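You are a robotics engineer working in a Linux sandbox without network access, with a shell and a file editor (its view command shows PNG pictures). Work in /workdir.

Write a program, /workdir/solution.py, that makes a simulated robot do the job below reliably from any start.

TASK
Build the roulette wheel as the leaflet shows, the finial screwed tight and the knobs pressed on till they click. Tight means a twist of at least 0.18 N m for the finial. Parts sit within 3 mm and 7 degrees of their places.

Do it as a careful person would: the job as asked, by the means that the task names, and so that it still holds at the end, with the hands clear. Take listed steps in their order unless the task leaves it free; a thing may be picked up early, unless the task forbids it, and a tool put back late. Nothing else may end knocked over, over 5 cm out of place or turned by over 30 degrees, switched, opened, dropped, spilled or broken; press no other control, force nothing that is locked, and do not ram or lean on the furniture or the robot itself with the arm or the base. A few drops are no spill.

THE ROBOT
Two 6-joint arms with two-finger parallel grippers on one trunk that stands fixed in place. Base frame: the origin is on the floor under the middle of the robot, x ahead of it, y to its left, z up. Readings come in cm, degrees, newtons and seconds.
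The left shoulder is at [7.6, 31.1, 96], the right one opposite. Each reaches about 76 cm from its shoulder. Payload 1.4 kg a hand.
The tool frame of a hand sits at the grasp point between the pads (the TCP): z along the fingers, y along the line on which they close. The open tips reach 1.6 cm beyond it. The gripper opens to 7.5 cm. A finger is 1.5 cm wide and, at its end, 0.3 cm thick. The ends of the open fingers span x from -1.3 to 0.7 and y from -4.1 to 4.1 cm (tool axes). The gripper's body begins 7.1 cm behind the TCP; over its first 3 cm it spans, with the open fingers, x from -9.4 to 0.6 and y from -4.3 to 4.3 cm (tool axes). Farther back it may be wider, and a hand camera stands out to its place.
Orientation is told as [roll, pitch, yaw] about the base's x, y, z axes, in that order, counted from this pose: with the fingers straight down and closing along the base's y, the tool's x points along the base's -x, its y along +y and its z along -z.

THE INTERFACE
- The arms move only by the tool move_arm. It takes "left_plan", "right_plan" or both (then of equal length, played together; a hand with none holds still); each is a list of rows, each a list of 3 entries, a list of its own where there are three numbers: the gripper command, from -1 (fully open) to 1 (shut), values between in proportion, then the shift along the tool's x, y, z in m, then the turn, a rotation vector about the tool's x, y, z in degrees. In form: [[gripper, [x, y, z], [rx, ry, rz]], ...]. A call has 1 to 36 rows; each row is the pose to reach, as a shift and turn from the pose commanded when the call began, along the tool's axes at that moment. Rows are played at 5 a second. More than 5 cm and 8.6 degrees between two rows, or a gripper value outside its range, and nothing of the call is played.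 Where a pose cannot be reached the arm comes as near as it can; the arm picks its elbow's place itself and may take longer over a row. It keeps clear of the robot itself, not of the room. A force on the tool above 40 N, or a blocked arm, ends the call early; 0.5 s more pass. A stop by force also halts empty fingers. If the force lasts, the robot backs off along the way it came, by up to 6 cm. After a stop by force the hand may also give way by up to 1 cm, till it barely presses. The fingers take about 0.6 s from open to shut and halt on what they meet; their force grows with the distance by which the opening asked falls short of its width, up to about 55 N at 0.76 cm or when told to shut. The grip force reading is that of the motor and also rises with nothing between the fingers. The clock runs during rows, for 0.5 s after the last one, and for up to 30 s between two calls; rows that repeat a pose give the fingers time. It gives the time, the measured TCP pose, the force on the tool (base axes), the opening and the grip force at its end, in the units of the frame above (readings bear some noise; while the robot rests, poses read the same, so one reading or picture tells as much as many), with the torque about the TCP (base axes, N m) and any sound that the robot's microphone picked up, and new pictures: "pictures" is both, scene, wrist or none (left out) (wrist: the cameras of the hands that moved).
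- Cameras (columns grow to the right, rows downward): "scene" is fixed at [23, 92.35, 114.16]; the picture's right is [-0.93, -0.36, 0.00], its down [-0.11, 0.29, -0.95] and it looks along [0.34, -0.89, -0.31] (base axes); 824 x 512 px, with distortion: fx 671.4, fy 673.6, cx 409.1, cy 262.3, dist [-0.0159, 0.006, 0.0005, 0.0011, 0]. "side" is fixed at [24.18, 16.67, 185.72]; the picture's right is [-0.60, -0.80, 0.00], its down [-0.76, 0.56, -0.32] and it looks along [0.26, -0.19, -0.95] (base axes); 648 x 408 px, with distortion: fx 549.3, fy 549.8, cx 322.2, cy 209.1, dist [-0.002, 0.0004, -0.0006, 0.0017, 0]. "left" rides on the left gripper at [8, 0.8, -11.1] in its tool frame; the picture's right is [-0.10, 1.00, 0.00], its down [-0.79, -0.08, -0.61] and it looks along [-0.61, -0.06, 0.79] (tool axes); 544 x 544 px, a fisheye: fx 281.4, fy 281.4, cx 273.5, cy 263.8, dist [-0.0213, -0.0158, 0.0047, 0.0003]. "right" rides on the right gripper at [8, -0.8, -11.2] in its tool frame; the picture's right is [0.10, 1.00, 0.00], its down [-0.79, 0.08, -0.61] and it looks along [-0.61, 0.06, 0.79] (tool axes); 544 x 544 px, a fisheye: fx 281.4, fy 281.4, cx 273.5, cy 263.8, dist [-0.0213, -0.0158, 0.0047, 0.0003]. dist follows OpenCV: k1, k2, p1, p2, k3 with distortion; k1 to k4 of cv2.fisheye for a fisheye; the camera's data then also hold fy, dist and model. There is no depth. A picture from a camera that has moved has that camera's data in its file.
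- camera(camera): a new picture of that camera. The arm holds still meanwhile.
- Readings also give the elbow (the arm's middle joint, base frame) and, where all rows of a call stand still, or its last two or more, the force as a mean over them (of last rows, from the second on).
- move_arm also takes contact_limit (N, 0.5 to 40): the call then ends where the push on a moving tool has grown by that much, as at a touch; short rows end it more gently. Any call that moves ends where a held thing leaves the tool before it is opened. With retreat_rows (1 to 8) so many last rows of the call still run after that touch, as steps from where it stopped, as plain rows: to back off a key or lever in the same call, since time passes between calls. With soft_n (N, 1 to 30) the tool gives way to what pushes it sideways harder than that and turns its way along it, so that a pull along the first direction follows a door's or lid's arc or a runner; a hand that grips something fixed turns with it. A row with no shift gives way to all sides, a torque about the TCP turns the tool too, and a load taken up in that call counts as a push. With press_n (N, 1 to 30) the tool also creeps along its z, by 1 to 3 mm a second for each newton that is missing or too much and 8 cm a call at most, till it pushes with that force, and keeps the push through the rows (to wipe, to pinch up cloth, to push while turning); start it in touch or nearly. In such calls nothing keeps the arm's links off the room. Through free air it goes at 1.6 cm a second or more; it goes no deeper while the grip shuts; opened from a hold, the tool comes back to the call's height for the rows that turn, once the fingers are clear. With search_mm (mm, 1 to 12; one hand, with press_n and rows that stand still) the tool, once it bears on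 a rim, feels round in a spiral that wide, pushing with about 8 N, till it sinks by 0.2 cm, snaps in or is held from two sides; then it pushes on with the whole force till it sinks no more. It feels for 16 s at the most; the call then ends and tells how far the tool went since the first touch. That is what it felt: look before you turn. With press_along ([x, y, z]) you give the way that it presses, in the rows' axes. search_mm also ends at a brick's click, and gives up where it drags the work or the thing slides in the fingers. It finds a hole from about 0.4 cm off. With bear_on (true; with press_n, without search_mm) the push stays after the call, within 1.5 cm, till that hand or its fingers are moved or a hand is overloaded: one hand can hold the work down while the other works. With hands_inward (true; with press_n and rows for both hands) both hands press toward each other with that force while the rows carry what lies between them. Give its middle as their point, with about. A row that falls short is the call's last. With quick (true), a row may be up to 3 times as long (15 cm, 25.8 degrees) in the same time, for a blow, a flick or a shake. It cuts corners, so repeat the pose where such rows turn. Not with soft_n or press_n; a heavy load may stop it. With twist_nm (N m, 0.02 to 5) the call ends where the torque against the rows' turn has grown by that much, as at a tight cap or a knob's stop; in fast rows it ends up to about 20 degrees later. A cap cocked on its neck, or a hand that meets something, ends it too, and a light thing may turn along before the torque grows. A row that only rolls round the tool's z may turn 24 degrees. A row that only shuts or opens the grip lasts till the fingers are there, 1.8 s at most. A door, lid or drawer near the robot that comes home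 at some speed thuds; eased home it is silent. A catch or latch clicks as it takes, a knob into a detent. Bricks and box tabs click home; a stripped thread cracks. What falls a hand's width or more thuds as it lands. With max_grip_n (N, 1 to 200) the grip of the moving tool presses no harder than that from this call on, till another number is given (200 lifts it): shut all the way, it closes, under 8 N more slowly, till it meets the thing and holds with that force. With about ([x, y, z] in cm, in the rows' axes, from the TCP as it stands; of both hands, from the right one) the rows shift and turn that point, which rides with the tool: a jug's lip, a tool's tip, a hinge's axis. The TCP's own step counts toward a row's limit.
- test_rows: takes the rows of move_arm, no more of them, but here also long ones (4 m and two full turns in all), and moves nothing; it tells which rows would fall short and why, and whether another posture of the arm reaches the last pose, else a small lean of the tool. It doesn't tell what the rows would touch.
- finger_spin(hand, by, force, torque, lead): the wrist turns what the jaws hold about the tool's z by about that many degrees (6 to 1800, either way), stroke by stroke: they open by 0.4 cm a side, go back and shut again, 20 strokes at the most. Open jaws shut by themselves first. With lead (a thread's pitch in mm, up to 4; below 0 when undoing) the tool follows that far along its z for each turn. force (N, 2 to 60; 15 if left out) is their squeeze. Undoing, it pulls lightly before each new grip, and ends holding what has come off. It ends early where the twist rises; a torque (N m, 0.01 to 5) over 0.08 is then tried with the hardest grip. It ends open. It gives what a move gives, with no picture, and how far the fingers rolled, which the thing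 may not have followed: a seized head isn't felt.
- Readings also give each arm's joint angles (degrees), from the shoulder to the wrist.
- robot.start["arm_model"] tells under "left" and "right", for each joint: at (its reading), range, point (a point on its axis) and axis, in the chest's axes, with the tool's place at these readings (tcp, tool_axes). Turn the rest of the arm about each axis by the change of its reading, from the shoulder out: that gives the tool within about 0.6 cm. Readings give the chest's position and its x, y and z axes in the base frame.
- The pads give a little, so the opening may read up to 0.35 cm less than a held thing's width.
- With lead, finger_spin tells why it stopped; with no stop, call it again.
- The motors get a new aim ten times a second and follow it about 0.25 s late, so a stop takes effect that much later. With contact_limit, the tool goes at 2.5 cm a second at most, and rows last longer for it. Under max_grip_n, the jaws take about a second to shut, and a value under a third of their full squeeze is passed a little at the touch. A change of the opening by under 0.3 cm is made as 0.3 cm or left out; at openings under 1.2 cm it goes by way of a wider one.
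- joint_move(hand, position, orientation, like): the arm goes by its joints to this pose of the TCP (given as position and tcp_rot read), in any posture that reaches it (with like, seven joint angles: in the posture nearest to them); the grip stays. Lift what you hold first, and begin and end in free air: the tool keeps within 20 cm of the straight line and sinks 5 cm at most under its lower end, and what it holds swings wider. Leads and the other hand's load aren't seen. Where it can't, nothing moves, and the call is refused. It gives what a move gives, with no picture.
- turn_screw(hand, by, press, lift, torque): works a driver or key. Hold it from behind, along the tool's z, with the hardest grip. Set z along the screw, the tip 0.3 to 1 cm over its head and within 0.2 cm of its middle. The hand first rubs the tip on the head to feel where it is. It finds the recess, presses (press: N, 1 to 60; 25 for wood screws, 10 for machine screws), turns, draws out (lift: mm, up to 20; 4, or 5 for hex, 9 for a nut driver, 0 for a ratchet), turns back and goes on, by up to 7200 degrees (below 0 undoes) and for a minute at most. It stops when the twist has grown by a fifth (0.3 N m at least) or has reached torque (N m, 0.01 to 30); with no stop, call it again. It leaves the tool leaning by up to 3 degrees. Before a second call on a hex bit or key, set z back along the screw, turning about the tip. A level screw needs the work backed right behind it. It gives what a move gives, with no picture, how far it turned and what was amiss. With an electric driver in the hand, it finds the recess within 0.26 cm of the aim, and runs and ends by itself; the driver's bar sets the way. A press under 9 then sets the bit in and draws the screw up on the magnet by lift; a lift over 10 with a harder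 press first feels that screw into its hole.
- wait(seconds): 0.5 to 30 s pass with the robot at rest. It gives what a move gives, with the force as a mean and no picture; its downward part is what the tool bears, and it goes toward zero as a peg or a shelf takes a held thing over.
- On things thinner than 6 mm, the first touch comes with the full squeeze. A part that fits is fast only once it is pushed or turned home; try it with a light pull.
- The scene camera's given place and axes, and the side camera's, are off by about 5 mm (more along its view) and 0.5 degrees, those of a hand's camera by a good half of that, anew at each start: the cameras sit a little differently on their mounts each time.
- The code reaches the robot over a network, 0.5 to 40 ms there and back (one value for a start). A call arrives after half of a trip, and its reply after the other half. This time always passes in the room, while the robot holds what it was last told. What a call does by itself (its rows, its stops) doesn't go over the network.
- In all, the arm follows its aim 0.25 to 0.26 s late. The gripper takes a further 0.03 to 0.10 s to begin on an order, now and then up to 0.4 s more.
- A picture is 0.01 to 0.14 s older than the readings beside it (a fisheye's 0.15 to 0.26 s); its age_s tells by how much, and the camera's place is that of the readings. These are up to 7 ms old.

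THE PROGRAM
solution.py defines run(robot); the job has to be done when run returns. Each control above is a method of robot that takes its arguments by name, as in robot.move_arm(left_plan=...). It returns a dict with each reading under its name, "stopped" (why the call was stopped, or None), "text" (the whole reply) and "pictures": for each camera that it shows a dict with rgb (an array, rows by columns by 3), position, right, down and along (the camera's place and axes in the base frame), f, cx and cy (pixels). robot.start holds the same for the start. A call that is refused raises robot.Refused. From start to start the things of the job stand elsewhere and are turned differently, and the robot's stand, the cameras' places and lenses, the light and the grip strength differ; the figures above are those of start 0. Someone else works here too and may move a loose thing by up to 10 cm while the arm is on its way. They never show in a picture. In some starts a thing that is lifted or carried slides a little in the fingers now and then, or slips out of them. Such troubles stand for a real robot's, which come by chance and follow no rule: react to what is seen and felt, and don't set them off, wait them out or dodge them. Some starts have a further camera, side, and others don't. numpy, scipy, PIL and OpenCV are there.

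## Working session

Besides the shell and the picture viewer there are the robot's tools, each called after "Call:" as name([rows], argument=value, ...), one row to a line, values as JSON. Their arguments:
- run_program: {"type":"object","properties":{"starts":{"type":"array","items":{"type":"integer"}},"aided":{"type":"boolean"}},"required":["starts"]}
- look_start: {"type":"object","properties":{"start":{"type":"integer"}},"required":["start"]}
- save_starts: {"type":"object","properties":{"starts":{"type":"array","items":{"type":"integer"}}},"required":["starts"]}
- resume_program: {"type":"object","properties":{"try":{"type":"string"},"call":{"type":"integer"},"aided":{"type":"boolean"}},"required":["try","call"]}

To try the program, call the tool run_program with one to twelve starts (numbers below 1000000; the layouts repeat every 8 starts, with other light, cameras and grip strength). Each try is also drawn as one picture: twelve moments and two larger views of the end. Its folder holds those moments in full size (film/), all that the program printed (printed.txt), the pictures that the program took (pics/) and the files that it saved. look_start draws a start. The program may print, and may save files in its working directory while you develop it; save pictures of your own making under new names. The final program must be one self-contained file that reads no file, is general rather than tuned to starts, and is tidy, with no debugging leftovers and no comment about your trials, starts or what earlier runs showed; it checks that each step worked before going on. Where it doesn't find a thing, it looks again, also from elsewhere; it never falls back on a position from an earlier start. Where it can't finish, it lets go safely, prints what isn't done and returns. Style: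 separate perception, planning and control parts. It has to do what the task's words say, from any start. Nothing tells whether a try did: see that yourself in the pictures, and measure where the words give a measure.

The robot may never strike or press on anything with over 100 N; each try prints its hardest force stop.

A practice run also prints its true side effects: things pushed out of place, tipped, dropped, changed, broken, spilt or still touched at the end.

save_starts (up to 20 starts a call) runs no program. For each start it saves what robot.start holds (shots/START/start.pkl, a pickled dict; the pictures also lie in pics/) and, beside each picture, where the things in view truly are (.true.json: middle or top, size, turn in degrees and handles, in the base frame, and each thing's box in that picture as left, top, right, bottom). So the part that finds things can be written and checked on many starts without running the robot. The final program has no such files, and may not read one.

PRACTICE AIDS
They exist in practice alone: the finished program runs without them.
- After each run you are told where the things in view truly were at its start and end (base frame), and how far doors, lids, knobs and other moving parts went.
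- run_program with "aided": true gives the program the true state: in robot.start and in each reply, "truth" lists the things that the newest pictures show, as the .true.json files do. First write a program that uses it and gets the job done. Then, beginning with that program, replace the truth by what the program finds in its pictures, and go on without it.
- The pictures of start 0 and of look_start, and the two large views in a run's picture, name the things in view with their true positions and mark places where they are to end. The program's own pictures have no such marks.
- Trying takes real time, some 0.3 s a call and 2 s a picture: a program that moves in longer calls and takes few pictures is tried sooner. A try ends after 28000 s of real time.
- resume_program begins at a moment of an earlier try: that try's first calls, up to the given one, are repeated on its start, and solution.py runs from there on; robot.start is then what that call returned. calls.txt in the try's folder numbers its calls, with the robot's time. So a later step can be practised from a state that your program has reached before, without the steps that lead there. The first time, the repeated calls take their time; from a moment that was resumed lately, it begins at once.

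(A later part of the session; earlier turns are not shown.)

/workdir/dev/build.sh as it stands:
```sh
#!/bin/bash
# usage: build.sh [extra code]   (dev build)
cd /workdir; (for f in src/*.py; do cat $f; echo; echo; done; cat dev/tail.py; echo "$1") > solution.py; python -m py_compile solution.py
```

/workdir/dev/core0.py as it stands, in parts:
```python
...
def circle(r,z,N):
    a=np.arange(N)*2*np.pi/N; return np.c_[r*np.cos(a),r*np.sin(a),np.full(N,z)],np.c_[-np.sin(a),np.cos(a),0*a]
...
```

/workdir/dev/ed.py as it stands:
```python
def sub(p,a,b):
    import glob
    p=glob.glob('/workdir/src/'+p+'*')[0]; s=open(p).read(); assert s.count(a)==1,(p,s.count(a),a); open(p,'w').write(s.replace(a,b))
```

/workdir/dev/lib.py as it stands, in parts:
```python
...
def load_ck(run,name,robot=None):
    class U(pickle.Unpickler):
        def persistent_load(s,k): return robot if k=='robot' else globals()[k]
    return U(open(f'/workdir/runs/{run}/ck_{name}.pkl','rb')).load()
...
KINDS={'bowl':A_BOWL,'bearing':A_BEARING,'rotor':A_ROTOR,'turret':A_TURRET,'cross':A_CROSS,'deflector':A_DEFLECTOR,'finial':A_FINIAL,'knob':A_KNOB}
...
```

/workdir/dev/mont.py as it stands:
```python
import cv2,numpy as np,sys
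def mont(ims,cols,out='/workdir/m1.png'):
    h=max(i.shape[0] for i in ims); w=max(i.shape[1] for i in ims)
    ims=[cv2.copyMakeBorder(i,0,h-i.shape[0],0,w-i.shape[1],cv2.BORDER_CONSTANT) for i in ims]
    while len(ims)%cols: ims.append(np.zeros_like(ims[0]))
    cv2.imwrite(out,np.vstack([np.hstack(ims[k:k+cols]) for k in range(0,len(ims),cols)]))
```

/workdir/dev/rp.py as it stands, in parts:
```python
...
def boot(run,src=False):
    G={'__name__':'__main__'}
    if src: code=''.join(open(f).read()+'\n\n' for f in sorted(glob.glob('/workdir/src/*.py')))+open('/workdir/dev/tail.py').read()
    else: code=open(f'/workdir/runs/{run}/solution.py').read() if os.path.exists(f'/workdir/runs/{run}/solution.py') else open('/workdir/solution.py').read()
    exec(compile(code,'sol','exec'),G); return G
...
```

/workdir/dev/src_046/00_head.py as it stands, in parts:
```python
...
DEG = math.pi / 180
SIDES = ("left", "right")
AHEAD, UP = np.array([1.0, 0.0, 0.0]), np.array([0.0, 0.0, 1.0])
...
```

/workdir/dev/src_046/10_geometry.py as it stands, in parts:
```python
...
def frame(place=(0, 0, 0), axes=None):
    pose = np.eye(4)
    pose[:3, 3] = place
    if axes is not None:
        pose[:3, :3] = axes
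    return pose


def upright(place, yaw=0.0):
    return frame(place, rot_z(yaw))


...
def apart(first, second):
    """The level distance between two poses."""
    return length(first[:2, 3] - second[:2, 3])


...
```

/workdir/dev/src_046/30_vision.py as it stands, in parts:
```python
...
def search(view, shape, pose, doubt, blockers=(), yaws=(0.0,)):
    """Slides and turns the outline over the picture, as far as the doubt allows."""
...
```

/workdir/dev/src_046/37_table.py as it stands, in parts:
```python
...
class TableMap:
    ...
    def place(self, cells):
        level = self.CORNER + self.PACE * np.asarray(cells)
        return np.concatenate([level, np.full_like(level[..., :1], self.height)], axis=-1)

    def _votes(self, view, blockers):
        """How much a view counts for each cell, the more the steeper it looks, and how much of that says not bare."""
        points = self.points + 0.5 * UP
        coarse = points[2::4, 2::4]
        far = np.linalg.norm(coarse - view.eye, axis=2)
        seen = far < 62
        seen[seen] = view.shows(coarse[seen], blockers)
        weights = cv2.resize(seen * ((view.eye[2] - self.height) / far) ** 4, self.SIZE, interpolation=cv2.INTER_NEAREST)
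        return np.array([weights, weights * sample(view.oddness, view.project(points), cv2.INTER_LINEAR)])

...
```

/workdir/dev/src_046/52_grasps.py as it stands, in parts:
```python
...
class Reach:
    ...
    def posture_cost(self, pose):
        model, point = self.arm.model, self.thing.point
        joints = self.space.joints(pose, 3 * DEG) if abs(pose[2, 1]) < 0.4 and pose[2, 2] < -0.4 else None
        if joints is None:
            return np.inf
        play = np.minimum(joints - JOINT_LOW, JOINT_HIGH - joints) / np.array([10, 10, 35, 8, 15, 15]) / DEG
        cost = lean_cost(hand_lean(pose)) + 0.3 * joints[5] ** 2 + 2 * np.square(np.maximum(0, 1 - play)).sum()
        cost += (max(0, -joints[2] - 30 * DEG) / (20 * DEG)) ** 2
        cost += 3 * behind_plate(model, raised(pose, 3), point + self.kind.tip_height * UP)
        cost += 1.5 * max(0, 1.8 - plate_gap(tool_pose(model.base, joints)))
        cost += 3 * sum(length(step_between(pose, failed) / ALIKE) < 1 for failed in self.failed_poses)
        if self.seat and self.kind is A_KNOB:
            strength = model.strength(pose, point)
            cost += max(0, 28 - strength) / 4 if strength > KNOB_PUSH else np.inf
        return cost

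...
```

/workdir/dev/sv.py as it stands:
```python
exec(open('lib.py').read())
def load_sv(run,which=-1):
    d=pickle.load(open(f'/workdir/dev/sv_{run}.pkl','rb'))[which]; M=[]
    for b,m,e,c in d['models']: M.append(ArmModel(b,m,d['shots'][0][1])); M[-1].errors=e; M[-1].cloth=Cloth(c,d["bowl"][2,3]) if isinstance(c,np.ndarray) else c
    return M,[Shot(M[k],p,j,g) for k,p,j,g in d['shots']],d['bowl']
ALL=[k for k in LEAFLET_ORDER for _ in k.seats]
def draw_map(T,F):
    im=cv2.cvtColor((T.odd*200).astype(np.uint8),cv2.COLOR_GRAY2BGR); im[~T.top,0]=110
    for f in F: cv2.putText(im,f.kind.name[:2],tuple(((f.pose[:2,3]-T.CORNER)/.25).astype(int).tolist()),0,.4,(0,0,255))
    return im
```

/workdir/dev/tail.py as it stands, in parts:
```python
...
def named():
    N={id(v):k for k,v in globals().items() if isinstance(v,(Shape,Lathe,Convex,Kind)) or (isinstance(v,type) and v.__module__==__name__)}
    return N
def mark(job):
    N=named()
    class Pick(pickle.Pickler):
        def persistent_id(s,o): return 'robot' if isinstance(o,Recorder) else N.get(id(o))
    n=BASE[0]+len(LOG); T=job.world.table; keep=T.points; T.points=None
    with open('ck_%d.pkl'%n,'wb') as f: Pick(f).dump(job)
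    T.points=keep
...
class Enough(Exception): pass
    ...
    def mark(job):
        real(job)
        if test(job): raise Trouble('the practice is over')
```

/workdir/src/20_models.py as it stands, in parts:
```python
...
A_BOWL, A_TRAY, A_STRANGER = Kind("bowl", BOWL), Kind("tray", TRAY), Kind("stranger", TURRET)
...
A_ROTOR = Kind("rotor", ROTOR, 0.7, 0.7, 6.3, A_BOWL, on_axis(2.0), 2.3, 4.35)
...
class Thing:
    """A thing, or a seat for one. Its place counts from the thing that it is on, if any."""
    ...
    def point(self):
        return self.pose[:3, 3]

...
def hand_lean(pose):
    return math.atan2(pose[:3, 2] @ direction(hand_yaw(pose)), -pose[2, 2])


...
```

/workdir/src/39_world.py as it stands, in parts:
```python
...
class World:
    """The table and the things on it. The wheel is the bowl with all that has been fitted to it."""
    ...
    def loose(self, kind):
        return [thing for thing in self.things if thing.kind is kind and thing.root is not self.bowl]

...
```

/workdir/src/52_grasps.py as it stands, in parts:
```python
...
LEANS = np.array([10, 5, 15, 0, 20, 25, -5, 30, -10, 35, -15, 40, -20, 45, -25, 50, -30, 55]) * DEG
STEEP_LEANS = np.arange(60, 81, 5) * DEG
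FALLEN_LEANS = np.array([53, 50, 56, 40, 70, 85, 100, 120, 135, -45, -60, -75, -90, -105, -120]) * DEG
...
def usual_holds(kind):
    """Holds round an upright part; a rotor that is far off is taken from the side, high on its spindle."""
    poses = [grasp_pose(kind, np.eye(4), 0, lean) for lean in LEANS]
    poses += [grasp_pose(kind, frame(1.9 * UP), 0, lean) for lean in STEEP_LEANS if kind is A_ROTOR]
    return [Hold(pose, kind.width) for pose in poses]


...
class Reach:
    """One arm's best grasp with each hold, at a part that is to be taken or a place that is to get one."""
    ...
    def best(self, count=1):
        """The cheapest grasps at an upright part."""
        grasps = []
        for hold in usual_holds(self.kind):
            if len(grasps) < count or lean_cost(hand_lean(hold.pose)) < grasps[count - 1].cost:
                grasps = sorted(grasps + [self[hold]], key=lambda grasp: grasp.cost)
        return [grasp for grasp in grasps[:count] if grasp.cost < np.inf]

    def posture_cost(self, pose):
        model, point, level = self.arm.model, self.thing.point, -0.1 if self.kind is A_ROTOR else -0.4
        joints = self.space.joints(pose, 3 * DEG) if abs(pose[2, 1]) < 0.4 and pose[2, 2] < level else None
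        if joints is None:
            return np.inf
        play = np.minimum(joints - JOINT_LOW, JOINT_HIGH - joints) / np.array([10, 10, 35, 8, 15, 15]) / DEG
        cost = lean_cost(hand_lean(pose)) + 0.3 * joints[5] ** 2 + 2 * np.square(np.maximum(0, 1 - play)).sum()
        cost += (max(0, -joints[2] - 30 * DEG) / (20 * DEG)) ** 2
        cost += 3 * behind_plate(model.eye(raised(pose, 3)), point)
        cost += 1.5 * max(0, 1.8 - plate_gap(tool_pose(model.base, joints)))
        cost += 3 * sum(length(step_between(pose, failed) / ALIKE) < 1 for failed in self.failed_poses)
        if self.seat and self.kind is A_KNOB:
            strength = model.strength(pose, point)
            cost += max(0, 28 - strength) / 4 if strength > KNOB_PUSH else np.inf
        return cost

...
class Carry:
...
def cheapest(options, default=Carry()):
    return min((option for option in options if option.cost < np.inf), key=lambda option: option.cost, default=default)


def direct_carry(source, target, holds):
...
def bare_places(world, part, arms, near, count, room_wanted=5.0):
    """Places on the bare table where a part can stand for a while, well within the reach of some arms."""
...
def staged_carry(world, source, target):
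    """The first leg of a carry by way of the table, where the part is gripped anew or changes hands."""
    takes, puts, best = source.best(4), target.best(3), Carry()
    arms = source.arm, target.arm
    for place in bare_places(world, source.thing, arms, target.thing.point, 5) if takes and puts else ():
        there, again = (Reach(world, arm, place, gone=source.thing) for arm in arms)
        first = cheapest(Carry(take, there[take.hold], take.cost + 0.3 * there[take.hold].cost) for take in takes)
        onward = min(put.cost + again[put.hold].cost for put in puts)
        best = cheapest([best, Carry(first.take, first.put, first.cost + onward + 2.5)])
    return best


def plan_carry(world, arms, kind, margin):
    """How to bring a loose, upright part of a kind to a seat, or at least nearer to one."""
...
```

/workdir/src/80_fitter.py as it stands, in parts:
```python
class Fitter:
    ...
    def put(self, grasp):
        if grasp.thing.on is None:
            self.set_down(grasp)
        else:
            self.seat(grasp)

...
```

```bash
cd /workdir; python - <<'E'
p='/workdir/dev/tail.py'; s=open(p).read()
s=s.replace("def mark(job):\n    N=named()\n","def mark(job):\n    N=named(); N[id(type(job))]='Job'\n",1); open(p,'w').write(s)
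E
dev/build.sh "RESUME=['046_start140/ck_331.pkl','046_start147/ck_569.pkl','046_start146/ck_347.pkl']
until(lambda j: {'0':j.world.fitted(A_TURRET),'7':j.world.finial_tight,'6':j.world.fitted(A_FINIAL)}[os.getcwd()[-1]])"
```

```text
(no output)
```

Call:
resume_program(try="046_start140", call=331)

```text
start 140: the program ran to its end; ended at 950 s after 96 calls; force stops 0; side effects: none; picture: runs/048_start140/film.png
truly, at the start (base frame, cm): roulette bowl middle [45.7, 2.4, 76.8], turned -46.0 degrees; ball bearing middle [22.5, 9.0, 74.5], turned -54.0 degrees; roulette rotor middle [72.7, -15.3, 79.0], turned -39.0 degrees; turret middle [26.4, 15.0, 75.7], turned -63.0 degrees; handle cross middle [33.6, 23.0, 74.7], turned 0.0 degrees; ball deflector middle [50.3, -26.1, 76.0], turned -41.0 degrees; ball deflector middle [53.8, -29.1, 76.0], turned -41.0 degrees; ball deflector middle [57.3, -32.1, 76.0], turned -41.0 degrees; ball deflector middle [60.7, -35.1, 76.0], turned -41.0 degrees; ball deflector middle [53.6, -22.3, 76.0], turned -41.0 degrees; ball deflector middle [57.0, -25.3, 76.0], turned -41.0 degrees; ball deflector middle [60.5, -28.3, 76.0], turned -41.0 degrees; ball deflector middle [64.0, -31.3, 76.0], turned -41.0 degrees; finial middle [18.4, 5.9, 75.7], turned -54.0 degrees; handle knob middle [18.1, 15.0, 74.9], turned -52.0 degrees; handle knob middle [24.1, 35.5, 74.9], turned -17.0 degrees
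truly, at the end (base frame, cm): roulette bowl middle [42.1, -3.8, 76.8], turned 9.0 degrees; ball bearing middle [42.1, -3.8, 75.5], turned -9.0 degrees; roulette rotor middle [42.1, -3.8, 81.0], turned -38.0 degrees; turret middle [42.0, -3.8, 82.1], turned -98.0 degrees; handle cross middle [33.6, 23.0, 74.7], turned 0.0 degrees; ball deflector middle [51.1, -10.4, 78.0], turned 144.0 degrees; ball deflector middle [43.9, -14.9, 78.0], turned 9.0 degrees; ball deflector middle [48.7, 5.2, 78.0], turned 54.0 degrees; ball deflector middle [33.1, 2.7, 78.0], turned 144.0 degrees; ball deflector middle [35.6, -12.8, 78.0], turned 55.0 degrees; ball deflector middle [53.2, -2.1, 78.0], turned 98.0 degrees; ball deflector middle [31.1, -5.6, 78.0], turned 98.0 degrees; ball deflector middle [40.4, 7.2, 78.0], turned 8.0 degrees; finial middle [18.4, 5.9, 75.7], turned -54.0 degrees; handle knob middle [18.1, 15.0, 74.9], turned -52.0 degrees; handle knob middle [24.1, 35.5, 74.9], turned -17.0 degrees
Stopped, as the practice is over. Not done: cross, finial, knob, knob, knob, knob, tightening the finial.
```

```bash
cd /workdir; cut -c1-170 runs/048_start140/notes.txt | head -40
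```

```text
[331 1s] PLAN rotor right 12.1 lean 70 yaws 15 66 [ 78.36 -10.75] [42.29 -3.43 76.6 ]
[334 5s] see rotor 0.91 0.80 [ 0.37  0.19 -0.39 -0.34  0.56 -0.01]
[336 7s] see rotor 0.90 0.92 [ 0.06 -0.05 -0.05  0.06  0.13 -0.07]
[339 9s] see rotor 0.83 1.00 [-0.01 -0.   -0.09  0.04  0.03  0.35]
[340 10s] closed rotor 0.69 [ 0.04 -0.04  0.18]
[342 13s] held 0.81 0.96 [-0.01  0.01  0.05 -0.    0.63 -0.03]
[345 18s] held 0.81 0.96 [-0.01  0.01  0.06 -0.06  0.58  0.12]
[345 18s] hidden bowl
[347 21s] held 0.82 0.96 [-0.01  0.02  0.05 -0.07  0.56  0.15]
[347 21s] see bowl 0.64 0.25 [-0.36  0.16 -0.15 -0.03  0.14 -0.76]
[347 21s] TROUBLE the bowl is not where it was look:2478 <seat:2576 <put:2548 <attempt:2885 <fetch:2880
[353 34s] bowl [-0.26  0.11  0.18  0.12  0.09 -0.6 ]
[357 43s] held 0.51 0.95 [-0.04 -0.03  0.16 -0.03 -0.92  0.06]
[357 43s] TROUBLE the rotor sits askew in the fingers look:2473 <seat:2573 <put:2548 <attempt:2885 <finish_carry:2899
[362 50s] held 0.47 0.95 [ 0.04 -0.07  0.13  0.05 -0.32 -0.15]
[362 50s] TROUBLE the rotor sits askew in the fingers look:2473 <seat:2573 <put:2548 <attempt:2885 <finish_carry:2899
[367 57s] held 0.46 0.97 [ 0.15  0.15 -0.   -0.05  0.72  0.15]
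[371 64s] set down rotor [0.15 0.42 0.49] 1.14
[376 68s] PLAN rotor left 0.2 lean 10 yaws 10 -43 [42.15 36.42] [42.04 -3.32 76.6 ]
[380 73s] see rotor 0.86 0.98 [-0.19 -0.53 -0.65  0.35  0.04 -0.01]
[382 75s] see rotor 0.86 0.97 [ 0.04 -0.09 -0.03  0.    0.04 -0.1 ]
[384 77s] see rotor 0.90 0.93 [ 0.    0.07 -0.01 -0.    0.05 -0.05]
[385 78s] closed rotor 0.69 [-0.07 -0.09  0.02]
[387 80s] held 0.89 0.82 [-0.02  0.02  0.01 -0.29 -0.18  0.05]
[390 85s] held 0.96 0.86 [-0.02  0.02 -0.01  0.19 -0.06 -0.03]
[390 85s] see bowl 0.85 0.56 [ 0.08 -0.    0.24  0.04  0.42  0.09]
[392 88s] held 0.95 0.86 [-0.01  0.02 -0.01  0.24  0.08 -0.04]
[392 88s] see bowl 0.83 0.66 [ 0.   -0.02 -0.01 -0.08  0.02 -0.07]
[394 91s] enter rotor 1.77 [-0.02  0.01] 5
[395 93s] entered rotor 0.08 [ 0.01 -0.03] 5
[399 98s] see bowl 0.84 0.82 [-0.01  0.02 -0.02 -0.01  0.05  0.08]
[399 98s] confirm rotor 0.95 0.98 [ 0.01 -0.02 -0.09 -0.5  -0.13 -0.02]
[399 98s] PLAN turret right 0.0 lean 10 yaws 66 36 [26.15 15.28] [42.12 -3.34 81.23]
[403 103s] see turret 0.88 1.00 [-0.05  0.31 -0.03  0.43 -0.02  0.02]
[405 105s] see turret 0.86 1.00 [-0.01  0.    0.02  0.12  0.08  0.07]
[409 109s] see turret 0.87 1.00 [ 0.03 -0.01 -0.01  0.02  0.11 -0.  ]
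[410 110s] closed turret 2.08 [-0.09  0.01 -0.01]
[412 112s] held 0.88 0.70 [ 0.01 -0.    0.04  0.2  -0.11 -0.03]
[415 117s] held 0.96 0.70 [ 0.04  0.   -0.02  0.06 -0.36 -0.01]
[415 118s] see rotor 0.90 0.94 [-0.02  0.18 -0.21  0.42 -0.29 -0.  ]
```

```bash
cd /workdir; python - <<'E'
exec(open('/workdir/dev/ed.py').read())
sub('52','''        model, point, level = self.arm.model, self.thing.point, -0.1 if self.kind is A_ROTOR else -0.4
''','''        model, point = self.arm.model, self.thing.point
        flattest = -0.55 if self.seat else -0.05 if self.kind is A_ROTOR else -0.4
''')
sub('52','''pose[2, 2] < level else None''','''pose[2, 2] < flattest else None''')
sub('52','''np.arange(60, 81, 5) * DEG''','''np.array([60, 65, 70, 74, 77, 80]) * DEG''')
sub('52','''frame(1.9 * UP), 0, lean)''','''frame(2.3 * UP), 0, lean)''')
E
cd dev; (ONLY=rotor timeout 560 python t27.py 044_start12{4,8} 045_start132 > /tmp/o1.txt 2>&1 &); ONLY=rotor timeout 550 python t27.py 044_start12{6,9,0}; sleep 30; cat /tmp/o1.txt
```

```text
== 044_start126 [46.74  5.06]
  rotor (80,-14)FAIL1 (78,-7)FAIL1 (71,-4)r55 (67,-10)r45 (66,-14)r40 (71,-21)r45 (78,-21)FAIL1
== 044_start129 [46.62  4.44]
  rotor (78,-10)FAIL1 (76,-6)FAIL1 (71,-5)r55 (66,-6)r45 (66,-10)r40 (71,-15)r50 (77,-17)FAIL1
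== 044_start120 [59.66  3.58]
  rotor (76,-23)r55 (73,-17)r50 (66,-14)r40 (66,-33)r35 (73,-30)r50
== 044_start124 [45.54  2.75]
  rotor (79,-15)FAIL1 (77,-10)FAIL1 (72,-8)r55 (67,-10)r45 (65,-15)r35 (69,-18)r45 (72,-22)r50 (79,-21)FAIL1
== 044_start128 [59.64  3.07]
  rotor (76,-24)r55 (73,-17)r55 (67,-14)r40 (67,-33)r35 (73,-30)r50
== 045_start132 [45.62  2.86]
  rotor (80,-14)FAIL1 (78,-9)FAIL1 (73,-7)r55 (68,-9)r45 (66,-14)r35 (69,-18)r45 (73,-21)r50 (79,-21)FAIL1
```

```bash
cd /workdir/dev; cat > t28.py <<'E'
exec(open('lib.py').read())
j=load_ck('046_start140',331); W=j.world; T=W.table; T.points=T.place(np.dstack(np.meshgrid(*map(np.arange,T.SIZE)))); A=j.arms
r=W.loose(A_ROTOR)[0]; P=bare_places(W,r,[A[1],A[1]],W.bowl.point,12)
src=Reach(W,A[1],r); takes=src.best(4); print([(round(hand_lean(t.pose)/DEG),round(t.cost,1)) for t in takes])
for p in P:
    R=Reach(W,A[1],p,gone=r); print(p.point[:2],[round(R[t.hold].cost,1) for t in takes],[(round(hand_lean(t.pose)/DEG),round(t.cost,1)) for t in R.best(2)])
t=time.time(); p=plan_carry(W,A,A_ROTOR,.5); print(p.cost,p.put and p.put.thing.point,time.time()-t)
im=np.dstack([T.top*120,T.bare*255,T.seen*100]).astype(np.uint8)
for p in P: cv2.circle(im,tuple(((p.point[:2]-T.CORNER)/T.PACE).astype(int)),3,(0,0,255),-1)
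cv2.imwrite('/workdir/m1.png',cv2.resize(im.transpose(1,0,2)[::-1,::-1],None,fx=1.5,fy=1.5))
E
python t28.py
```

```text
[(74, np.float64(6.4)), (77, np.float64(6.4)), (80, np.float64(6.7)), (70, np.float64(6.9))]
[ 68. -16.] [np.float64(5.7), np.float64(6.1), inf, np.float64(5.2)] [(40, np.float64(2.3)), (45, np.float64(2.3))]
[ 70. -10.] [np.float64(5.7), np.float64(6.1), np.float64(6.5), np.float64(5.2)] [(50, np.float64(3.0)), (55, np.float64(3.4))]
[42. 36.] [np.float64(6.6), np.float64(6.6), inf, np.float64(7.5)] [(77, np.float64(6.6)), (74, np.float64(6.6))]
[36. 40.] [np.float64(8.3), np.float64(7.6), np.float64(8.6), inf] [(77, np.float64(7.6)), (74, np.float64(8.3))]
[32. 44.] [inf, inf, inf, inf] []
[42. 42.] [inf, inf, inf, inf] []
[38. 46.] [inf, inf, inf, inf] []
[48. 42.] [inf, inf, inf, inf] []
[32. 50.] [inf, inf, inf, inf] []
[44. 48.] [inf, inf, inf, inf] []
[38. 52.] [inf, inf, inf, inf] []
[52. 46.] [inf, inf, inf, inf] []
inf None 0.5000174045562744
```

View /workdir/m1.png

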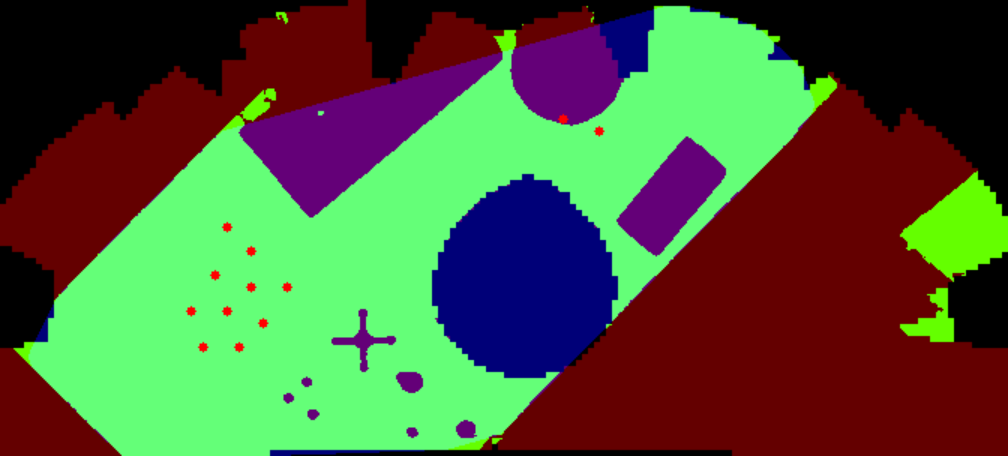

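```bash
cd /workdir; python - <<'E'
exec(open('/workdir/dev/ed.py').read())
sub('52','''    takes, puts, best = source.best(4), target.best(3), Carry()
    arms = source.arm, target.arm
    for place in bare_places(world, source.thing, arms, target.thing.point, 5) if takes and puts else ():
''','''    takes, arms, best = source.best(4), (source.arm, target.arm), Carry()
    for place in bare_places(world, source.thing, arms, target.thing.point, 5):
''')
sub('52','''        onward = min(put.cost + again[put.hold].cost for put in puts)
''','''        onward = direct_carry(target, again, usual_holds(source.kind)).cost if first.take else np.inf
''')
sub('37','seen = far < 62','seen = far < 68')
E
cd dev; cat t19.py; (timeout 570 python t19.py > /tmp/o1.txt 2>&1 &); ONLY=rotor timeout 550 python t27.py 044_start12{6,9,4} 045_start132; sleep 30; cat /tmp/o1.txt
```

```text
exec(open('sv.py').read())
NOTES=[]
def note(*a,**k): NOTES.append(a)
ims=[]; verbose='-v' in sys.argv; runs=[a for a in sys.argv[1:] if a!='-v'] or sorted(f[3:-4] for f in glob.glob('sv_*.pkl'))
for run in runs:
  TT=[t for t in true_things(int(run.split('start')[1])%8) if t.kind not in (A_BOWL,A_DEFLECTOR)]
  for w in (-1,):
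    NOTES.clear()
    try: M,shots,B=load_sv(run,w)
    except IndexError: continue
    V=[s.view() for s in shots]; bowl=Thing(A_BOWL,B); t0=time.time()
    T=TableMap(V,B[2,3],[bowl]); F=find_things(T,V,[bowl],ALL)
    if w: ims.append(cv2.resize(draw_map(T,F),None,fx=.6,fy=.6,interpolation=cv2.INTER_AREA))
    bad=[]
    for t in TT:
        d=min([apart(t.pose,f.pose) for f in F if f.kind is t.kind]+[99])
        if d>4.5: bad.append(('miss',t.kind.name,t.point[:2].round(1).tolist()))
    for f in F:
        if f.kind.name not in('screen','knob') and min([apart(t.pose,f.pose) for t in TT if f.kind is t.kind]+[99])>4.5: bad.append(('extra',f.kind.name,f.point[:2].round(1).tolist()))
    print(run,w,'%.1fs'%(time.time()-t0),[round(n[2],2) for n in NOTES if n[0]=='large'],sum(f.kind.name=='screen' for f in F),bad,flush=True)
    if verbose:
        for n in NOTES:
            if n[0]=='spot': print('  ',*n[1:])
while len(ims)%8 and len(ims)>8: ims.append(0*ims[0])
cv2.imwrite('../m1.png',np.vstack([np.hstack(ims[k:k+8]) for k in range(0,len(ims),8)]))
== 044_start126 [46.74  5.06]
  rotor (80,-14)r*77+r40 (78,-7)r*74+r40 (71,-4)r55 (67,-10)r45 (66,-14)r40 (71,-21)r45 (78,-21)r*65+r40
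== 044_start129 [46.62  4.44]
  rotor (78,-10)r*70+r50 (74,-7)r*65+r50 (71,-5)r55 (66,-6)r45 (66,-10)r40 (71,-15)r50 (77,-17)r*65+r50
== 044_start124 [45.54  2.75]
  rotor (79,-15)r*74+r40 (77,-10)r*74+r40 (72,-8)r55 (67,-10)r45 (65,-15)r35 (69,-18)r45 (72,-22)r50 (79,-21)r*70+r40
== 045_start132 [45.62  2.86]
  rotor (80,-14)r*74+r40 (78,-9)r*74+r40 (73,-7)r55 (68,-9)r45 (66,-14)r35 (69,-18)r45 (73,-21)r50 (79,-21)r*70+r40
043_start112 -1 6.6s [0.95, 0.98, 0.97] 1 []
043_start113 -1 8.1s [0.97, 0.95, 0.99] 1 []
043_start114 -1 7.6s [0.96, 0.97, 0.99] 1 []
043_start115 -1 6.6s [0.95, 0.98, 0.97] 1 []
043_start116 -1 6.4s [0.88, 0.94, 1.0] 1 []
043_start117 -1 7.2s [0.99, 0.99, 0.97] 1 []
044_start118 -1 4.2s [0.91, 0.95, 0.96] 1 []
044_start119 -1 6.2s [0.92, 0.95, 0.95] 1 []
044_start120 -1 3.9s [0.98, 0.97, 0.97] 1 []
044_start121 -1 5.3s [0.96, 0.97, 0.99] 1 []
044_start122 -1 5.7s [0.95, 0.96, 1.0] 1 []
044_start123 -1 5.2s [0.9, 0.97, 0.95] 1 []
044_start124 -1 5.3s [0.89, 0.96, 0.99] 1 []
044_start125 -1 3.3s [0.98, 1.0, 0.98] 1 []
044_start126 -1 4.8s [0.92, 0.95, 0.95] 1 []
```

```bash
cd /workdir; python - <<'E'
exec(open('/workdir/dev/ed.py').read())
sub('52','''flattest = -0.55 if self.seat else -0.05 if self.kind is A_ROTOR else -0.4''','''flattest = -0.4 if self.kind is not A_ROTOR else -0.6 if self.seat else -0.05''')
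E
tail -9 /tmp/o1.txt; dev/build.sh "RESUME=['046_start140/ck_331.pkl','046_start147/ck_569.pkl','046_start146/ck_347.pkl']
until(lambda j: {'0':j.world.fitted(A_ROTOR),'7':j.world.finial_tight,'6':j.world.fitted(A_FINIAL)}[os.getcwd()[-1]])"; cd dev; (ONLY="tray cross turret finial bearing" nohup python t27.py 044_start12{0,1,2,3,4,5,6,7} > /tmp/o2.txt 2>&1 &)
```

```text
044_start120 -1 3.9s [0.98, 0.97, 0.97] 1 []
044_start121 -1 5.3s [0.96, 0.97, 0.99] 1 []
044_start122 -1 5.7s [0.95, 0.96, 1.0] 1 []
044_start123 -1 5.2s [0.9, 0.97, 0.95] 1 []
044_start124 -1 5.3s [0.89, 0.96, 0.99] 1 []
044_start125 -1 3.3s [0.98, 1.0, 0.98] 1 []
044_start126 -1 4.8s [0.92, 0.95, 0.95] 1 []
044_start127 -1 5.5s [0.95, 0.95, 0.97] 1 []
044_start128 -1 5.4s [0.96, 0.98, 0.98] 1 []
```

Call:
resume_program(try="046_start140", call=331)

```text
start 140: the program ran to its end; ended at 811 s after 42 calls; force stops 0; side effects: none; picture: runs/049_start140/film.png
truly, at the start (base frame, cm): roulette bowl middle [45.7, 2.4, 76.8], turned -46.0 degrees; ball bearing middle [22.5, 9.0, 74.5], turned -54.0 degrees; roulette rotor middle [72.7, -15.3, 79.0], turned -39.0 degrees; turret middle [26.4, 15.0, 75.7], turned -63.0 degrees; handle cross middle [33.6, 23.0, 74.7], turned 0.0 degrees; ball deflector middle [50.3, -26.1, 76.0], turned -41.0 degrees; ball deflector middle [53.8, -29.1, 76.0], turned -41.0 degrees; ball deflector middle [57.3, -32.1, 76.0], turned -41.0 degrees; ball deflector middle [60.7, -35.1, 76.0], turned -41.0 degrees; ball deflector middle [53.6, -22.3, 76.0], turned -41.0 degrees; ball deflector middle [57.0, -25.3, 76.0], turned -41.0 degrees; ball deflector middle [60.5, -28.3, 76.0], turned -41.0 degrees; ball deflector middle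 [64.0, -31.3, 76.0], turned -41.0 degrees; finial middle [18.4, 5.9, 75.7], turned -54.0 degrees; handle knob middle [18.1, 15.0, 74.9], turned -52.0 degrees; handle knob middle [24.1, 35.5, 74.9], turned -17.0 degrees
truly, at the end (base frame, cm): roulette bowl middle [42.1, -3.8, 76.8], turned 9.0 degrees; ball bearing middle [42.1, -3.8, 75.5], turned -9.0 degrees; roulette rotor middle [42.1, -3.9, 81.0], turned -14.0 degrees; turret middle [26.4, 15.0, 75.7], turned -63.0 degrees; handle cross middle [33.6, 23.0, 74.7], turned 0.0 degrees; ball deflector middle [51.1, -10.4, 78.0], turned 144.0 degrees; ball deflector middle [43.9, -14.9, 78.0], turned 9.0 degrees; ball deflector middle [48.7, 5.2, 78.0], turned 54.0 degrees; ball deflector middle [33.1, 2.7, 78.0], turned 144.0 degrees; ball deflector middle [35.6, -12.8, 78.0], turned 55.0 degrees; ball deflector middle [53.2, -2.1, 78.0], turned 98.0 degrees; ball deflector middle [31.1, -5.6, 78.0], turned 98.0 degrees; ball deflector middle [40.4, 7.2, 78.0], turned 8.0 degrees; finial middle [18.4, 5.9, 75.7], turned -54.0 degrees; handle knob middle [18.1, 15.0, 74.9], turned -52.0 degrees; handle knob middle [24.1, 35.5, 74.9], turned -17.0 degrees
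Stopped, as the practice is over. Not done: turret, cross, finial, knob, knob, knob, knob, tightening the finial.
```

Call:
resume_program(try="046_start147", call=569)

```text
start 147: the program ran to its end; ended at 1354 s after 50 calls; force stops 0; side effects: none; picture: runs/050_start147/film.png
truly, at the start (base frame, cm): roulette bowl middle [32.9, -30.8, 76.8], turned -89.0 degrees; ball bearing middle [22.3, -5.6, 74.5], turned -118.0 degrees; roulette rotor middle [42.8, -61.1, 79.0], turned -94.0 degrees; turret middle [29.3, -6.4, 75.7], turned -73.0 degrees; handle cross middle [42.5, -4.9, 74.7], turned -10.0 degrees; ball deflector middle [20.3, -52.5, 76.0], turned -84.0 degrees; ball deflector middle [20.7, -57.1, 76.0], turned -84.0 degrees; ball deflector middle [21.2, -61.7, 76.0], turned -84.0 degrees; ball deflector middle [21.6, -66.3, 76.0], turned -84.0 degrees; ball deflector middle [25.3, -52.0, 76.0], turned -84.0 degrees; ball deflector middle [25.7, -56.6, 76.0], turned -84.0 degrees; ball deflector middle [26.2, -61.2, 76.0], turned -84.0 degrees; ball deflector middle [26.6, -65.8, 76.0], turned -84.0 degrees; finial middle [21.7, 2.2, 75.7], turned -79.0 degrees; handle knob middle [33.5, -3.7, 74.9], turned -86.0 degrees; handle knob middle [40.5, 9.4, 74.9], turned -102.0 degrees
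truly, at the end (base frame, cm): roulette bowl middle [38.6, -30.1, 76.8], turned -90.0 degrees; ball bearing middle [38.6, -30.1, 75.5], turned 30.0 degrees; roulette rotor middle [38.7, -30.1, 81.0], turned 115.0 degrees; turret middle [38.7, -30.1, 82.1], turned 110.0 degrees; handle cross middle [38.6, -30.0, 84.5], turned 121.0 degrees; ball deflector middle [30.8, -38.0, 78.0], turned 45.0 degrees; ball deflector middle [49.8, -30.0, 78.0], turned 91.0 degrees; ball deflector middle [27.4, -30.1, 78.0], turned 91.0 degrees; ball deflector middle [46.4, -22.2, 78.0], turned 46.0 degrees; ball deflector middle [38.7, -41.2, 78.0], turned 0.0 degrees; ball deflector middle [38.5, -18.9, 78.0], turned 0.0 degrees; ball deflector middle [46.6, -37.9, 78.0], turned -44.0 degrees; ball deflector middle [30.7, -22.2, 78.0], turned -45.0 degrees; finial middle [38.7, -30.1, 86.7], turned 37.0 degrees; handle knob middle [33.5, -3.7, 74.9], turned -86.0 degrees; handle knob middle [40.5, 9.4, 74.9], turned -102.0 degrees
Stopped, as the practice is over. Not done: knob, knob, knob, knob.
```

```bash
cd /workdir; cut -c1-170 runs/049_start140/notes.txt | grep -v -E "see|held"; cut -c1-170 runs/050_start147/notes.txt; cat /tmp/o2.txt
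```

```text
[331 1s] PLAN rotor right 14.7 lean 74 yaws 15 13 [ 78.36 -10.75] [ 68.  -16.   74.6]
[339 9s] closed rotor 0.67 [-0.07  0.02 -0.01]
[344 16s] SLID 0.64 0.96 [ 0.06  0.11 -0.25 -0.16  2.22  0.59]
[346 19s] set down rotor [ 0.13  0.06 -0.26] 0.29
[349 21s] PLAN rotor right 4.2 lean 40 yaws 13 36 [ 68.13 -15.94] [42.29 -3.43 76.6 ]
[357 29s] closed rotor 0.71 [-0.1  -0.06  0.04]
[366 46s] enter rotor 2.14 [0.12 0.17] 5
[367 53s] enter rotor 1.75 [-0.03 -0.03] 4
[368 56s] entered rotor 0.18 [-0.    0.03] 4
[372 61s] confirm rotor 0.90 1.00 [ 0.06 -0.01 -0.02 -0.   -0.12  0.01]
[373 63s] END
[573 653s] see rotor 0.86 0.56 [-0.62 -0.44 -0.29 -0.03  0.86  0.  ]
[580 664s] braking 8.47 [-0.18  0.4  -1.02  1.3   0.4   0.03]
[583 671s] see finial 0.87 1.00 [ 0.06 -0.29 -0.11 -0.3  -0.39  0.02]
[585 675s] see finial 0.86 1.00 [-0.    0.02  0.09  0.17 -0.15  0.03]
[588 682s] see finial 0.88 1.00 [ 0.05  0.01 -0.02  0.12  0.18 -0.01]
[600 703s] twists 0.05 [0.   0.05 0.08 0.1  0.14 0.14 0.18 0.19 0.21 0.24 0.24]
[610 719s] twists 0.05 [0.   0.26 0.27 0.28 0.32 0.34]
[619 737s] END
== 044_start120 [59.66  3.58]
  tray (55,-22)ok (51,-22)ok (44,-20)ok (41,-27)ok (44,-33)ok (51,-36)ok
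  bearing (59,28)l15 (53,31)l10 (42,35)l10 (46,24)l*35+l10
  turret (52,28)l15 (43,37)l15 (39,31)l15 (39,24)l15
  cross (72,27)l45 (72,33)l45 (65,34)l30 (60,32)l20 (60,27)l20 (72,20)FAIL1
  finial (52,33)l15 (53,40)l15 (47,43)l15 (40,40)l15 (40,33)l15 (40,27)l15 (47,26)l15 (53,27)l15
== 044_start121 [46.63  4.47]
  tray (65,-26)FAIL8 (63,-22)FAIL8 (60,-19)ok (55,-21)ok (50,-26)ok (55,-31)ok (60,-35)ok (66,-32)FAIL8
  bearing (24,12)l5 (24,19)l-5 (17,17)FAIL1 (17,2)r-10
  turret (36,15)l15 (27,22)l10 (20,21)l-20 (17,15)r-5 (23,11)r5 (27,8)r10 (30,11)r10
  cross (42,23)l10 (39,30)l10 (33,32)l10 (29,26)l10 (26,23)l10 (28,18)l10 (33,16)l10 (38,18)l10
  finial (30,14)r10 (23,17)l10 (16,14)r-15 (16,7)FAIL1 (18,2)r-5 (23,-2)FAIL1
== 044_start122 [ 34.17 -30.85]
  tray (31,-59)ok (27,-55)ok (20,-55)ok (20,-62)ok (24,-68)ok (27,-62)ok
  bearing (23,-8)r-10 (18,-17)FAIL1 (23,-12)r-5
  turret (35,-8)r10 (35,-1)r10 (28,2)r10 (25,-4)r10 (19,-8)r-5 (22,-15)r-10 (33,-13)r10
  cross (53,-7)r15 (50,-1)r20 (44,2)r10 (37,-1)r10 (34,-7)r10 (44,-12)r10 (50,-14)r10
  finial (28,1)r10 (23,6)r5 (19,10)r-10 (19,-9)r-10 (25,-6)r10
== 044_start123 [ 33.98 -30.47]
  tray (30,-59)ok (20,-54)ok (20,-59)ok (20,-64)ok (25,-68)ok (32,-66)ok
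  bearing (27,-2)r10 (18,-1)r-5 (18,-6)r-10 (18,-11)r-5 (23,-15)r-15 (30,-12)r10
  turret (37,1)r10 (30,3)r10 (25,-1)r10 (21,-6)r-15 (23,-13)r0 (30,-13)r10 (37,-13)r10
  cross (53,-5)r15 (50,2)r20 (43,2)r10 (38,0)r10 (38,-10)r10 (43,-12)r10 (50,-11)r10
  finial (32,2)r10 (29,9)r10 (22,12)r0 (17,7)r-10 (17,2)r-15 (17,-3)r-15 (22,-7)r-10 (29,-4)r10
== 044_start124 [45.54  2.75]
  tray (67,-28)FAIL8 (62,-23)ok (57,-21)ok (52,-23)ok (64,-35)ok
  bearing (29,9)r10 (22,18)l-10 (22,-1)r25 (26,5)r5
  turret (36,15)l15 (30,19)l15 (26,25)l15 (19,22)l-25 (21,15)l-15 (21,10)r-10 (26,6)r10 (31,10)r10
  cross (43,23)l15 (40,30)l15 (33,33)l15 (30,27)l15 (24,23)l-5 (27,16)r15 (33,16)l15 (38,18)l15
  finial (28,6)r10 (25,13)r10 (18,11)r-10 (25,-1)r15
== 044_start125 [ 32.51 -29.97]
  tray (31,-57)ok (21,-53)ok (21,-57)ok (21,-62)ok (26,-67)ok
  bearing (33,-5)r10 (31,1)r10 (17,1)r-10 (24,-15)r-15
  turret (38,-12)r10 (35,-5)r10 (29,-7)r10 (22,-5)r-5 (24,-12)r0
  cross (54,-6)r20 (52,1)r25 (45,1)r10 (38,1)r10 (35,-6)r10 (40,-11)r10 (45,-13)r10 (50,-11)r10
  finial (29,-12)r10 (26,-5)r10 (19,-2)r-25 (16,-8)FAIL1 (16,-15)FAIL1 (19,-19)FAIL1 (23,-15)r-20
== 044_start126 [46.74  5.06]
  tray (62,-26)FAIL8 (64,-19)FAIL5 (57,-19)ok (52,-21)ok (52,-26)ok (57,-31)ok (64,-33)FAIL8
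  bearing (31,12)r10 (28,19)l10 (22,21)l-10 (17,12)r-5 (17,7)r-5 (22,7)r-5 (27,7)r10
  turret (36,15)l15 (33,22)l10 (26,24)l10 (21,20)l-10 (17,15)r-5 (19,8)r-5 (26,5)r10 (31,10)r10
  cross (41,29)l15 (41,35)l25 (34,38)l15 (29,34)l15 (24,29)l-5 (27,22)l10 (34,19)l15 (41,22)l15
  finial (25,3)r20 (27,10)r10 (20,12)l-25 (16,6)r-10 (23,-1)r20
== 044_start127 [ 33.16 -31.22]
  tray (30,-59)ok (23,-68)ok (29,-66)ok
  bearing (25,-9)r-5 (23,-4)r-10 (18,-19)FAIL1 (23,-14)r-5
  turret (34,-8)r10 (36,-2)r10 (29,-1)r10 (22,-2)r-5 (20,-8)r-5 (22,-15)r-5 (29,-13)r10 (34,-13)r10
  cross (47,-8)r20 (46,-1)r10 (40,-1)r10 (33,-1)r10 (33,-8)r10 (36,-11)r10 (46,-15)r15
  finial (28,-1)r10 (25,5)r10 (18,8)r-10 (18,-11)r-10 (25,-8)r10
```

```bash
cd /workdir; ls runs/046_start142 | grep -v -E "^ck_"; for r in runs/04[3-6]_*; do python - "$r" <<'E'
import sys,re
L=open(sys.argv[1]+'/notes.txt').read().split('\n'); plan=None; seen=set()
for i,l in enumerate(L):
    if ' PLAN ' in l: plan=l
    m=re.search(r'TROUBLE the (\w+) (is not where|slipped)',l)
    if m and 'look:' in l or m and m.group(2)=='slipped':
        if m.groups() in seen: continue
        seen.add(m.groups())
        nxt=next((x for x in L[i+1:] if (' PLAN ' in x and m.group(1)!='bowl') or (m.group(1)=='bowl' and '] bowl' in x)),'')
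        f=lambda s: re.findall(r'\[[-\d\. ]+\]',s)[:1]
        print(sys.argv[1][5:],l.split(']')[0][1:].split()[0],m.groups(),f(plan or ''),f(nxt))
E
done
```

```text
calls.txt
film
film.png
log.pkl
notes.txt
pics
printed.txt
quiet.txt
seek_363.pkl
seek_372.pkl
solution.py
043_start115 81 ('deflector', 'slipped') ['[ 22.85 -66.07]'] ['[ 22.85 -65.96]']
045_start131 1034 ('knob', 'is not where') ['[ 29.65 -32.85]'] ['[ 28.77 -22.  ]']
045_start132 169 ('deflector', 'is not where') ['[46.52  2.94]'] ['[47.04  2.73]']
046_start140 297 ('rotor', 'is not where') ['[ 72.41 -14.2 ]'] []
046_start142 348 ('turret', 'is not where') ['[26.15 14.8 ]'] ['[19.73 13.27]']
046_start143 270 ('bearing', 'is not where') ['[18.5  -9.25]'] ['[ 24.58 -11.72]']
046_start146 354 ('finial', 'is not where') ['[19.17  0.38]'] ['[19.07  0.78]']
046_start147 85 ('bowl', 'is not where') ['[ 23.15 -65.97]'] ['[ 5.49  0.79 -0.07  0.03  0.27 -0.48]']
046_start147 320 ('turret', 'slipped') ['[30.16 -6.06]'] ['[27.98 -4.67]']
```

```bash
cd /workdir; for r in runs/04[3-4]_*; do echo -n "${r:5}: "; grep -E "TROUBLE|learn" $r/notes.txt | sed -E 's/learn.* ([0-9])$/L\1/; s/\[([0-9]+) [0-9]+s\]/\1/; s/TROUBLE the//' | cut -c1-48 | head -5 | tr '\n' ';'; echo; done
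```

```text
043_start112: 33 L1;71 L1;635 TROUBLE a place is out of reach aim_for:1931;784 TROUBLE a place is out of reach aim_for:1931;804 TROUBLE a place is out of reach aim_for:1931;
043_start113: 33 L1;71 L1;112 TROUBLE a place is out of reach aim_for:1931;345  bearing is not to be found look:2121 <appro;379  bearing is not to be found fetch:2507 <adva;
043_start114: 33 L1;71 L1;256  bearing is not to be found fetch:2507 <adva;366  bearing does not go into its seat enter:225;383  bearing does not go into its seat enter:225;
043_start115: 33 L1;70 L1;81  deflector slipped out of the fingers play:19;118  deflector is not to be found approach:2145 ;276  deflector is not to be found fetch:2507 <ad;
043_start116: 33 L1;68 L1;718  bowl is not to be found find_cross:2436 <pr;732  bowl is not to be found find_cross:2436 <pr;746  bowl is not to be found find_cross:2436 <pr;
043_start117: 33 L1;71 L1;598 TROUBLE a knob does not click on click_on:22;682  knob does not go into its seat enter:2251 <;696  knob does not go into its seat enter:2251 <;
044_start118: 33 L1;
044_start119: 33 L1;71 L1;
044_start120: 33 L1;
044_start121: 33 L1;71 L1;122  deflector does not go into its seat seat:23;649 re is no free way for the arm route:1472 <tr;651 re is no free way for the arm route:1472 <tr;
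044_start122: 33 L1;
044_start123: 33 L1;71 L1;
044_start124: 33 L1;71 L1;
044_start125: 33 L1;
044_start126: 33 L1;71 L1;
044_start127: 33 L1;71 L1;295  rotor is not to be found look:2227 <approac;
044_start128: 33 L1;71 L1;
044_start129: 33 L1;71 L1;352  turret is not to be found look:2227 <approa;688 re is no free way for the arm route:1472 <tr;690 re is no free way for the arm route:1472 <tr;
```

```bash
cd /workdir/dev; cat > t29.py <<'E'
# reach map of a kind over the table, with no other small parts about
exec(open('sv.py').read())
class FA: pass
note=lambda *a,**k:0
M,shots,B=load_sv(sys.argv[1]); k=KINDS[sys.argv[2]]; W=World(); W.bowl=Thing(A_BOWL,B); W.height=B[2,3]; W.things=[W.bowl]
A=[FA(),FA()]
for a,m,o,s in zip(A,M,A[::-1],SIDES): a.model=m; a.other=o; a.side=s; a.grip=None
ys=np.arange(42,-23,-3); print('  ',' '.join('%4d'%y for y in ys))
for x in (24,22,20,19,18,17,16):
    row=[]
    for y in ys:
        t=Thing(k,upright((x,y,W.height))); W.things=[W.bowl,t]
        if apart(t.pose,B)<15.2+k.width/2+0.5: row.append('   .'); continue
        g=cheapest([g for a in A for g in Reach(W,a,t,-0.05).best()],None)
        row.append('%s%3.0f'%(g.arm.side[0],hand_lean(g.pose)/DEG) if g else '  XX')
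    print(x,' '.join(row),flush=True)
E
python t29.py 044_start122 bearing > /tmp/o1.txt & python t29.py 044_start121 turret; wait; cat /tmp/o1.txt
```

```text
     42   39   36   33   30   27   24   21   18   15   12    9    6    3    0   -3   -6   -9  -12  -15  -18  -21
24 l 10 l  5 l  0 l  5 l  0 l  0 l  5 l  5 l  5 l  5 r  5 r  5 r 10 r 10 r 10 r  5 r  5 r  5 r 10 r  5 r  5 r  5
22 l -5 l -5 l-10 l-10 l -5 l-10 l -5 l -5 l -5 l -5 l -5 r -5 r -5 r -5 r -5 r -5 r -5 r -5 r -5 r -5 r -5 r -5
20 l -5 l-20 l-20 l-20 l-20 l-20 l-20 l-20 l-20 l-20 l-20 l-20 l-20 l-20 r-20 r-20 r-20 r-20 r-20 r-20 r-20 r-20
19 l -5 l-30 l-30 l-30 l-30 l-25 l-30 l-30 l-25 l-30 l-30 l -5 l -5 r-25 l -5 l-30 r-30 r-30 r-30 r-30 r-30 r-30
18 l -5 l-10 l-15 l-25 l-25 l-25 l-15 l-10 l-10 l-10 r-10 l-10 l-10 r-10 r-10 r -5 r -5 r -5 r-10 r -5 r-10 r-10
17 l-15 l-10 l-20 l-30 l-30 l-30 l-20 l-15 l-15 r-10 r-15 l-15 r-15 r-15 r-10 r-10 r-10 r-15 r-15 r-10 r-15 r-15
16 l-15 l-20 l-30 l-30 l-30 l-30 l-25   XX l-30 r-25 r-25 r-25 r-25 r-30 r-30   XX r-30 r-25 r-25 r-30 r-25 r-30
     42   39   36   33   30   27   24   21   18   15   12    9    6    3    0   -3   -6   -9  -12  -15  -18  -21
24 l  0 l -5 l -5 l -5 l -5 l -5 l -5 l -5 l -5 l  0 l  0 l  0 l  0 l  0 l  0 l  5 l 10 l 10 l 10 l 15    .    .
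22 l -5 l-10 l-10 l-10 l-10 l-10 l-10 l-10 l-10 l-10 l-10 l -5 l-10 l-10 l-10 l-10 l-10 l -5 r-10 r-15   XX    .
20 l -5 l-25 l-25 l-25 l-25 l-25 l-25 l-25 l-25 l-25 l-25 l-20 l-20 l-20 l-20 l-20 l-20 r-20 r-25 l 40   XX    .
19 l-30 l-30 l-30 l-30 l-30 l-30 l-30 l-30 l-30 l-30 l-30 l-30 l-30 l-30 l-30 l-30 r-30 r-30 r-30 l 45   XX   XX
18 l-15 l-15 l-20 l-25 l-25 l-25 l-25 l-15 l-15 r-15 r-15 r-15 l-10 l-15 l-15 l-15 l-10 l-10 l-10 l  0   XX   XX
17 l-20   XX   XX   XX   XX   XX   XX   XX l-30 r-20 r-20 r-20 r-20 r-20 r-25 l-15 l-15 l-10 l-10 l -5   XX   XX
16 l-25   XX   XX   XX   XX   XX   XX   XX   XX   XX r-30 r-30 r-30 r-30 r-30   XX   XX l-30   XX   XX   XX   XX
```

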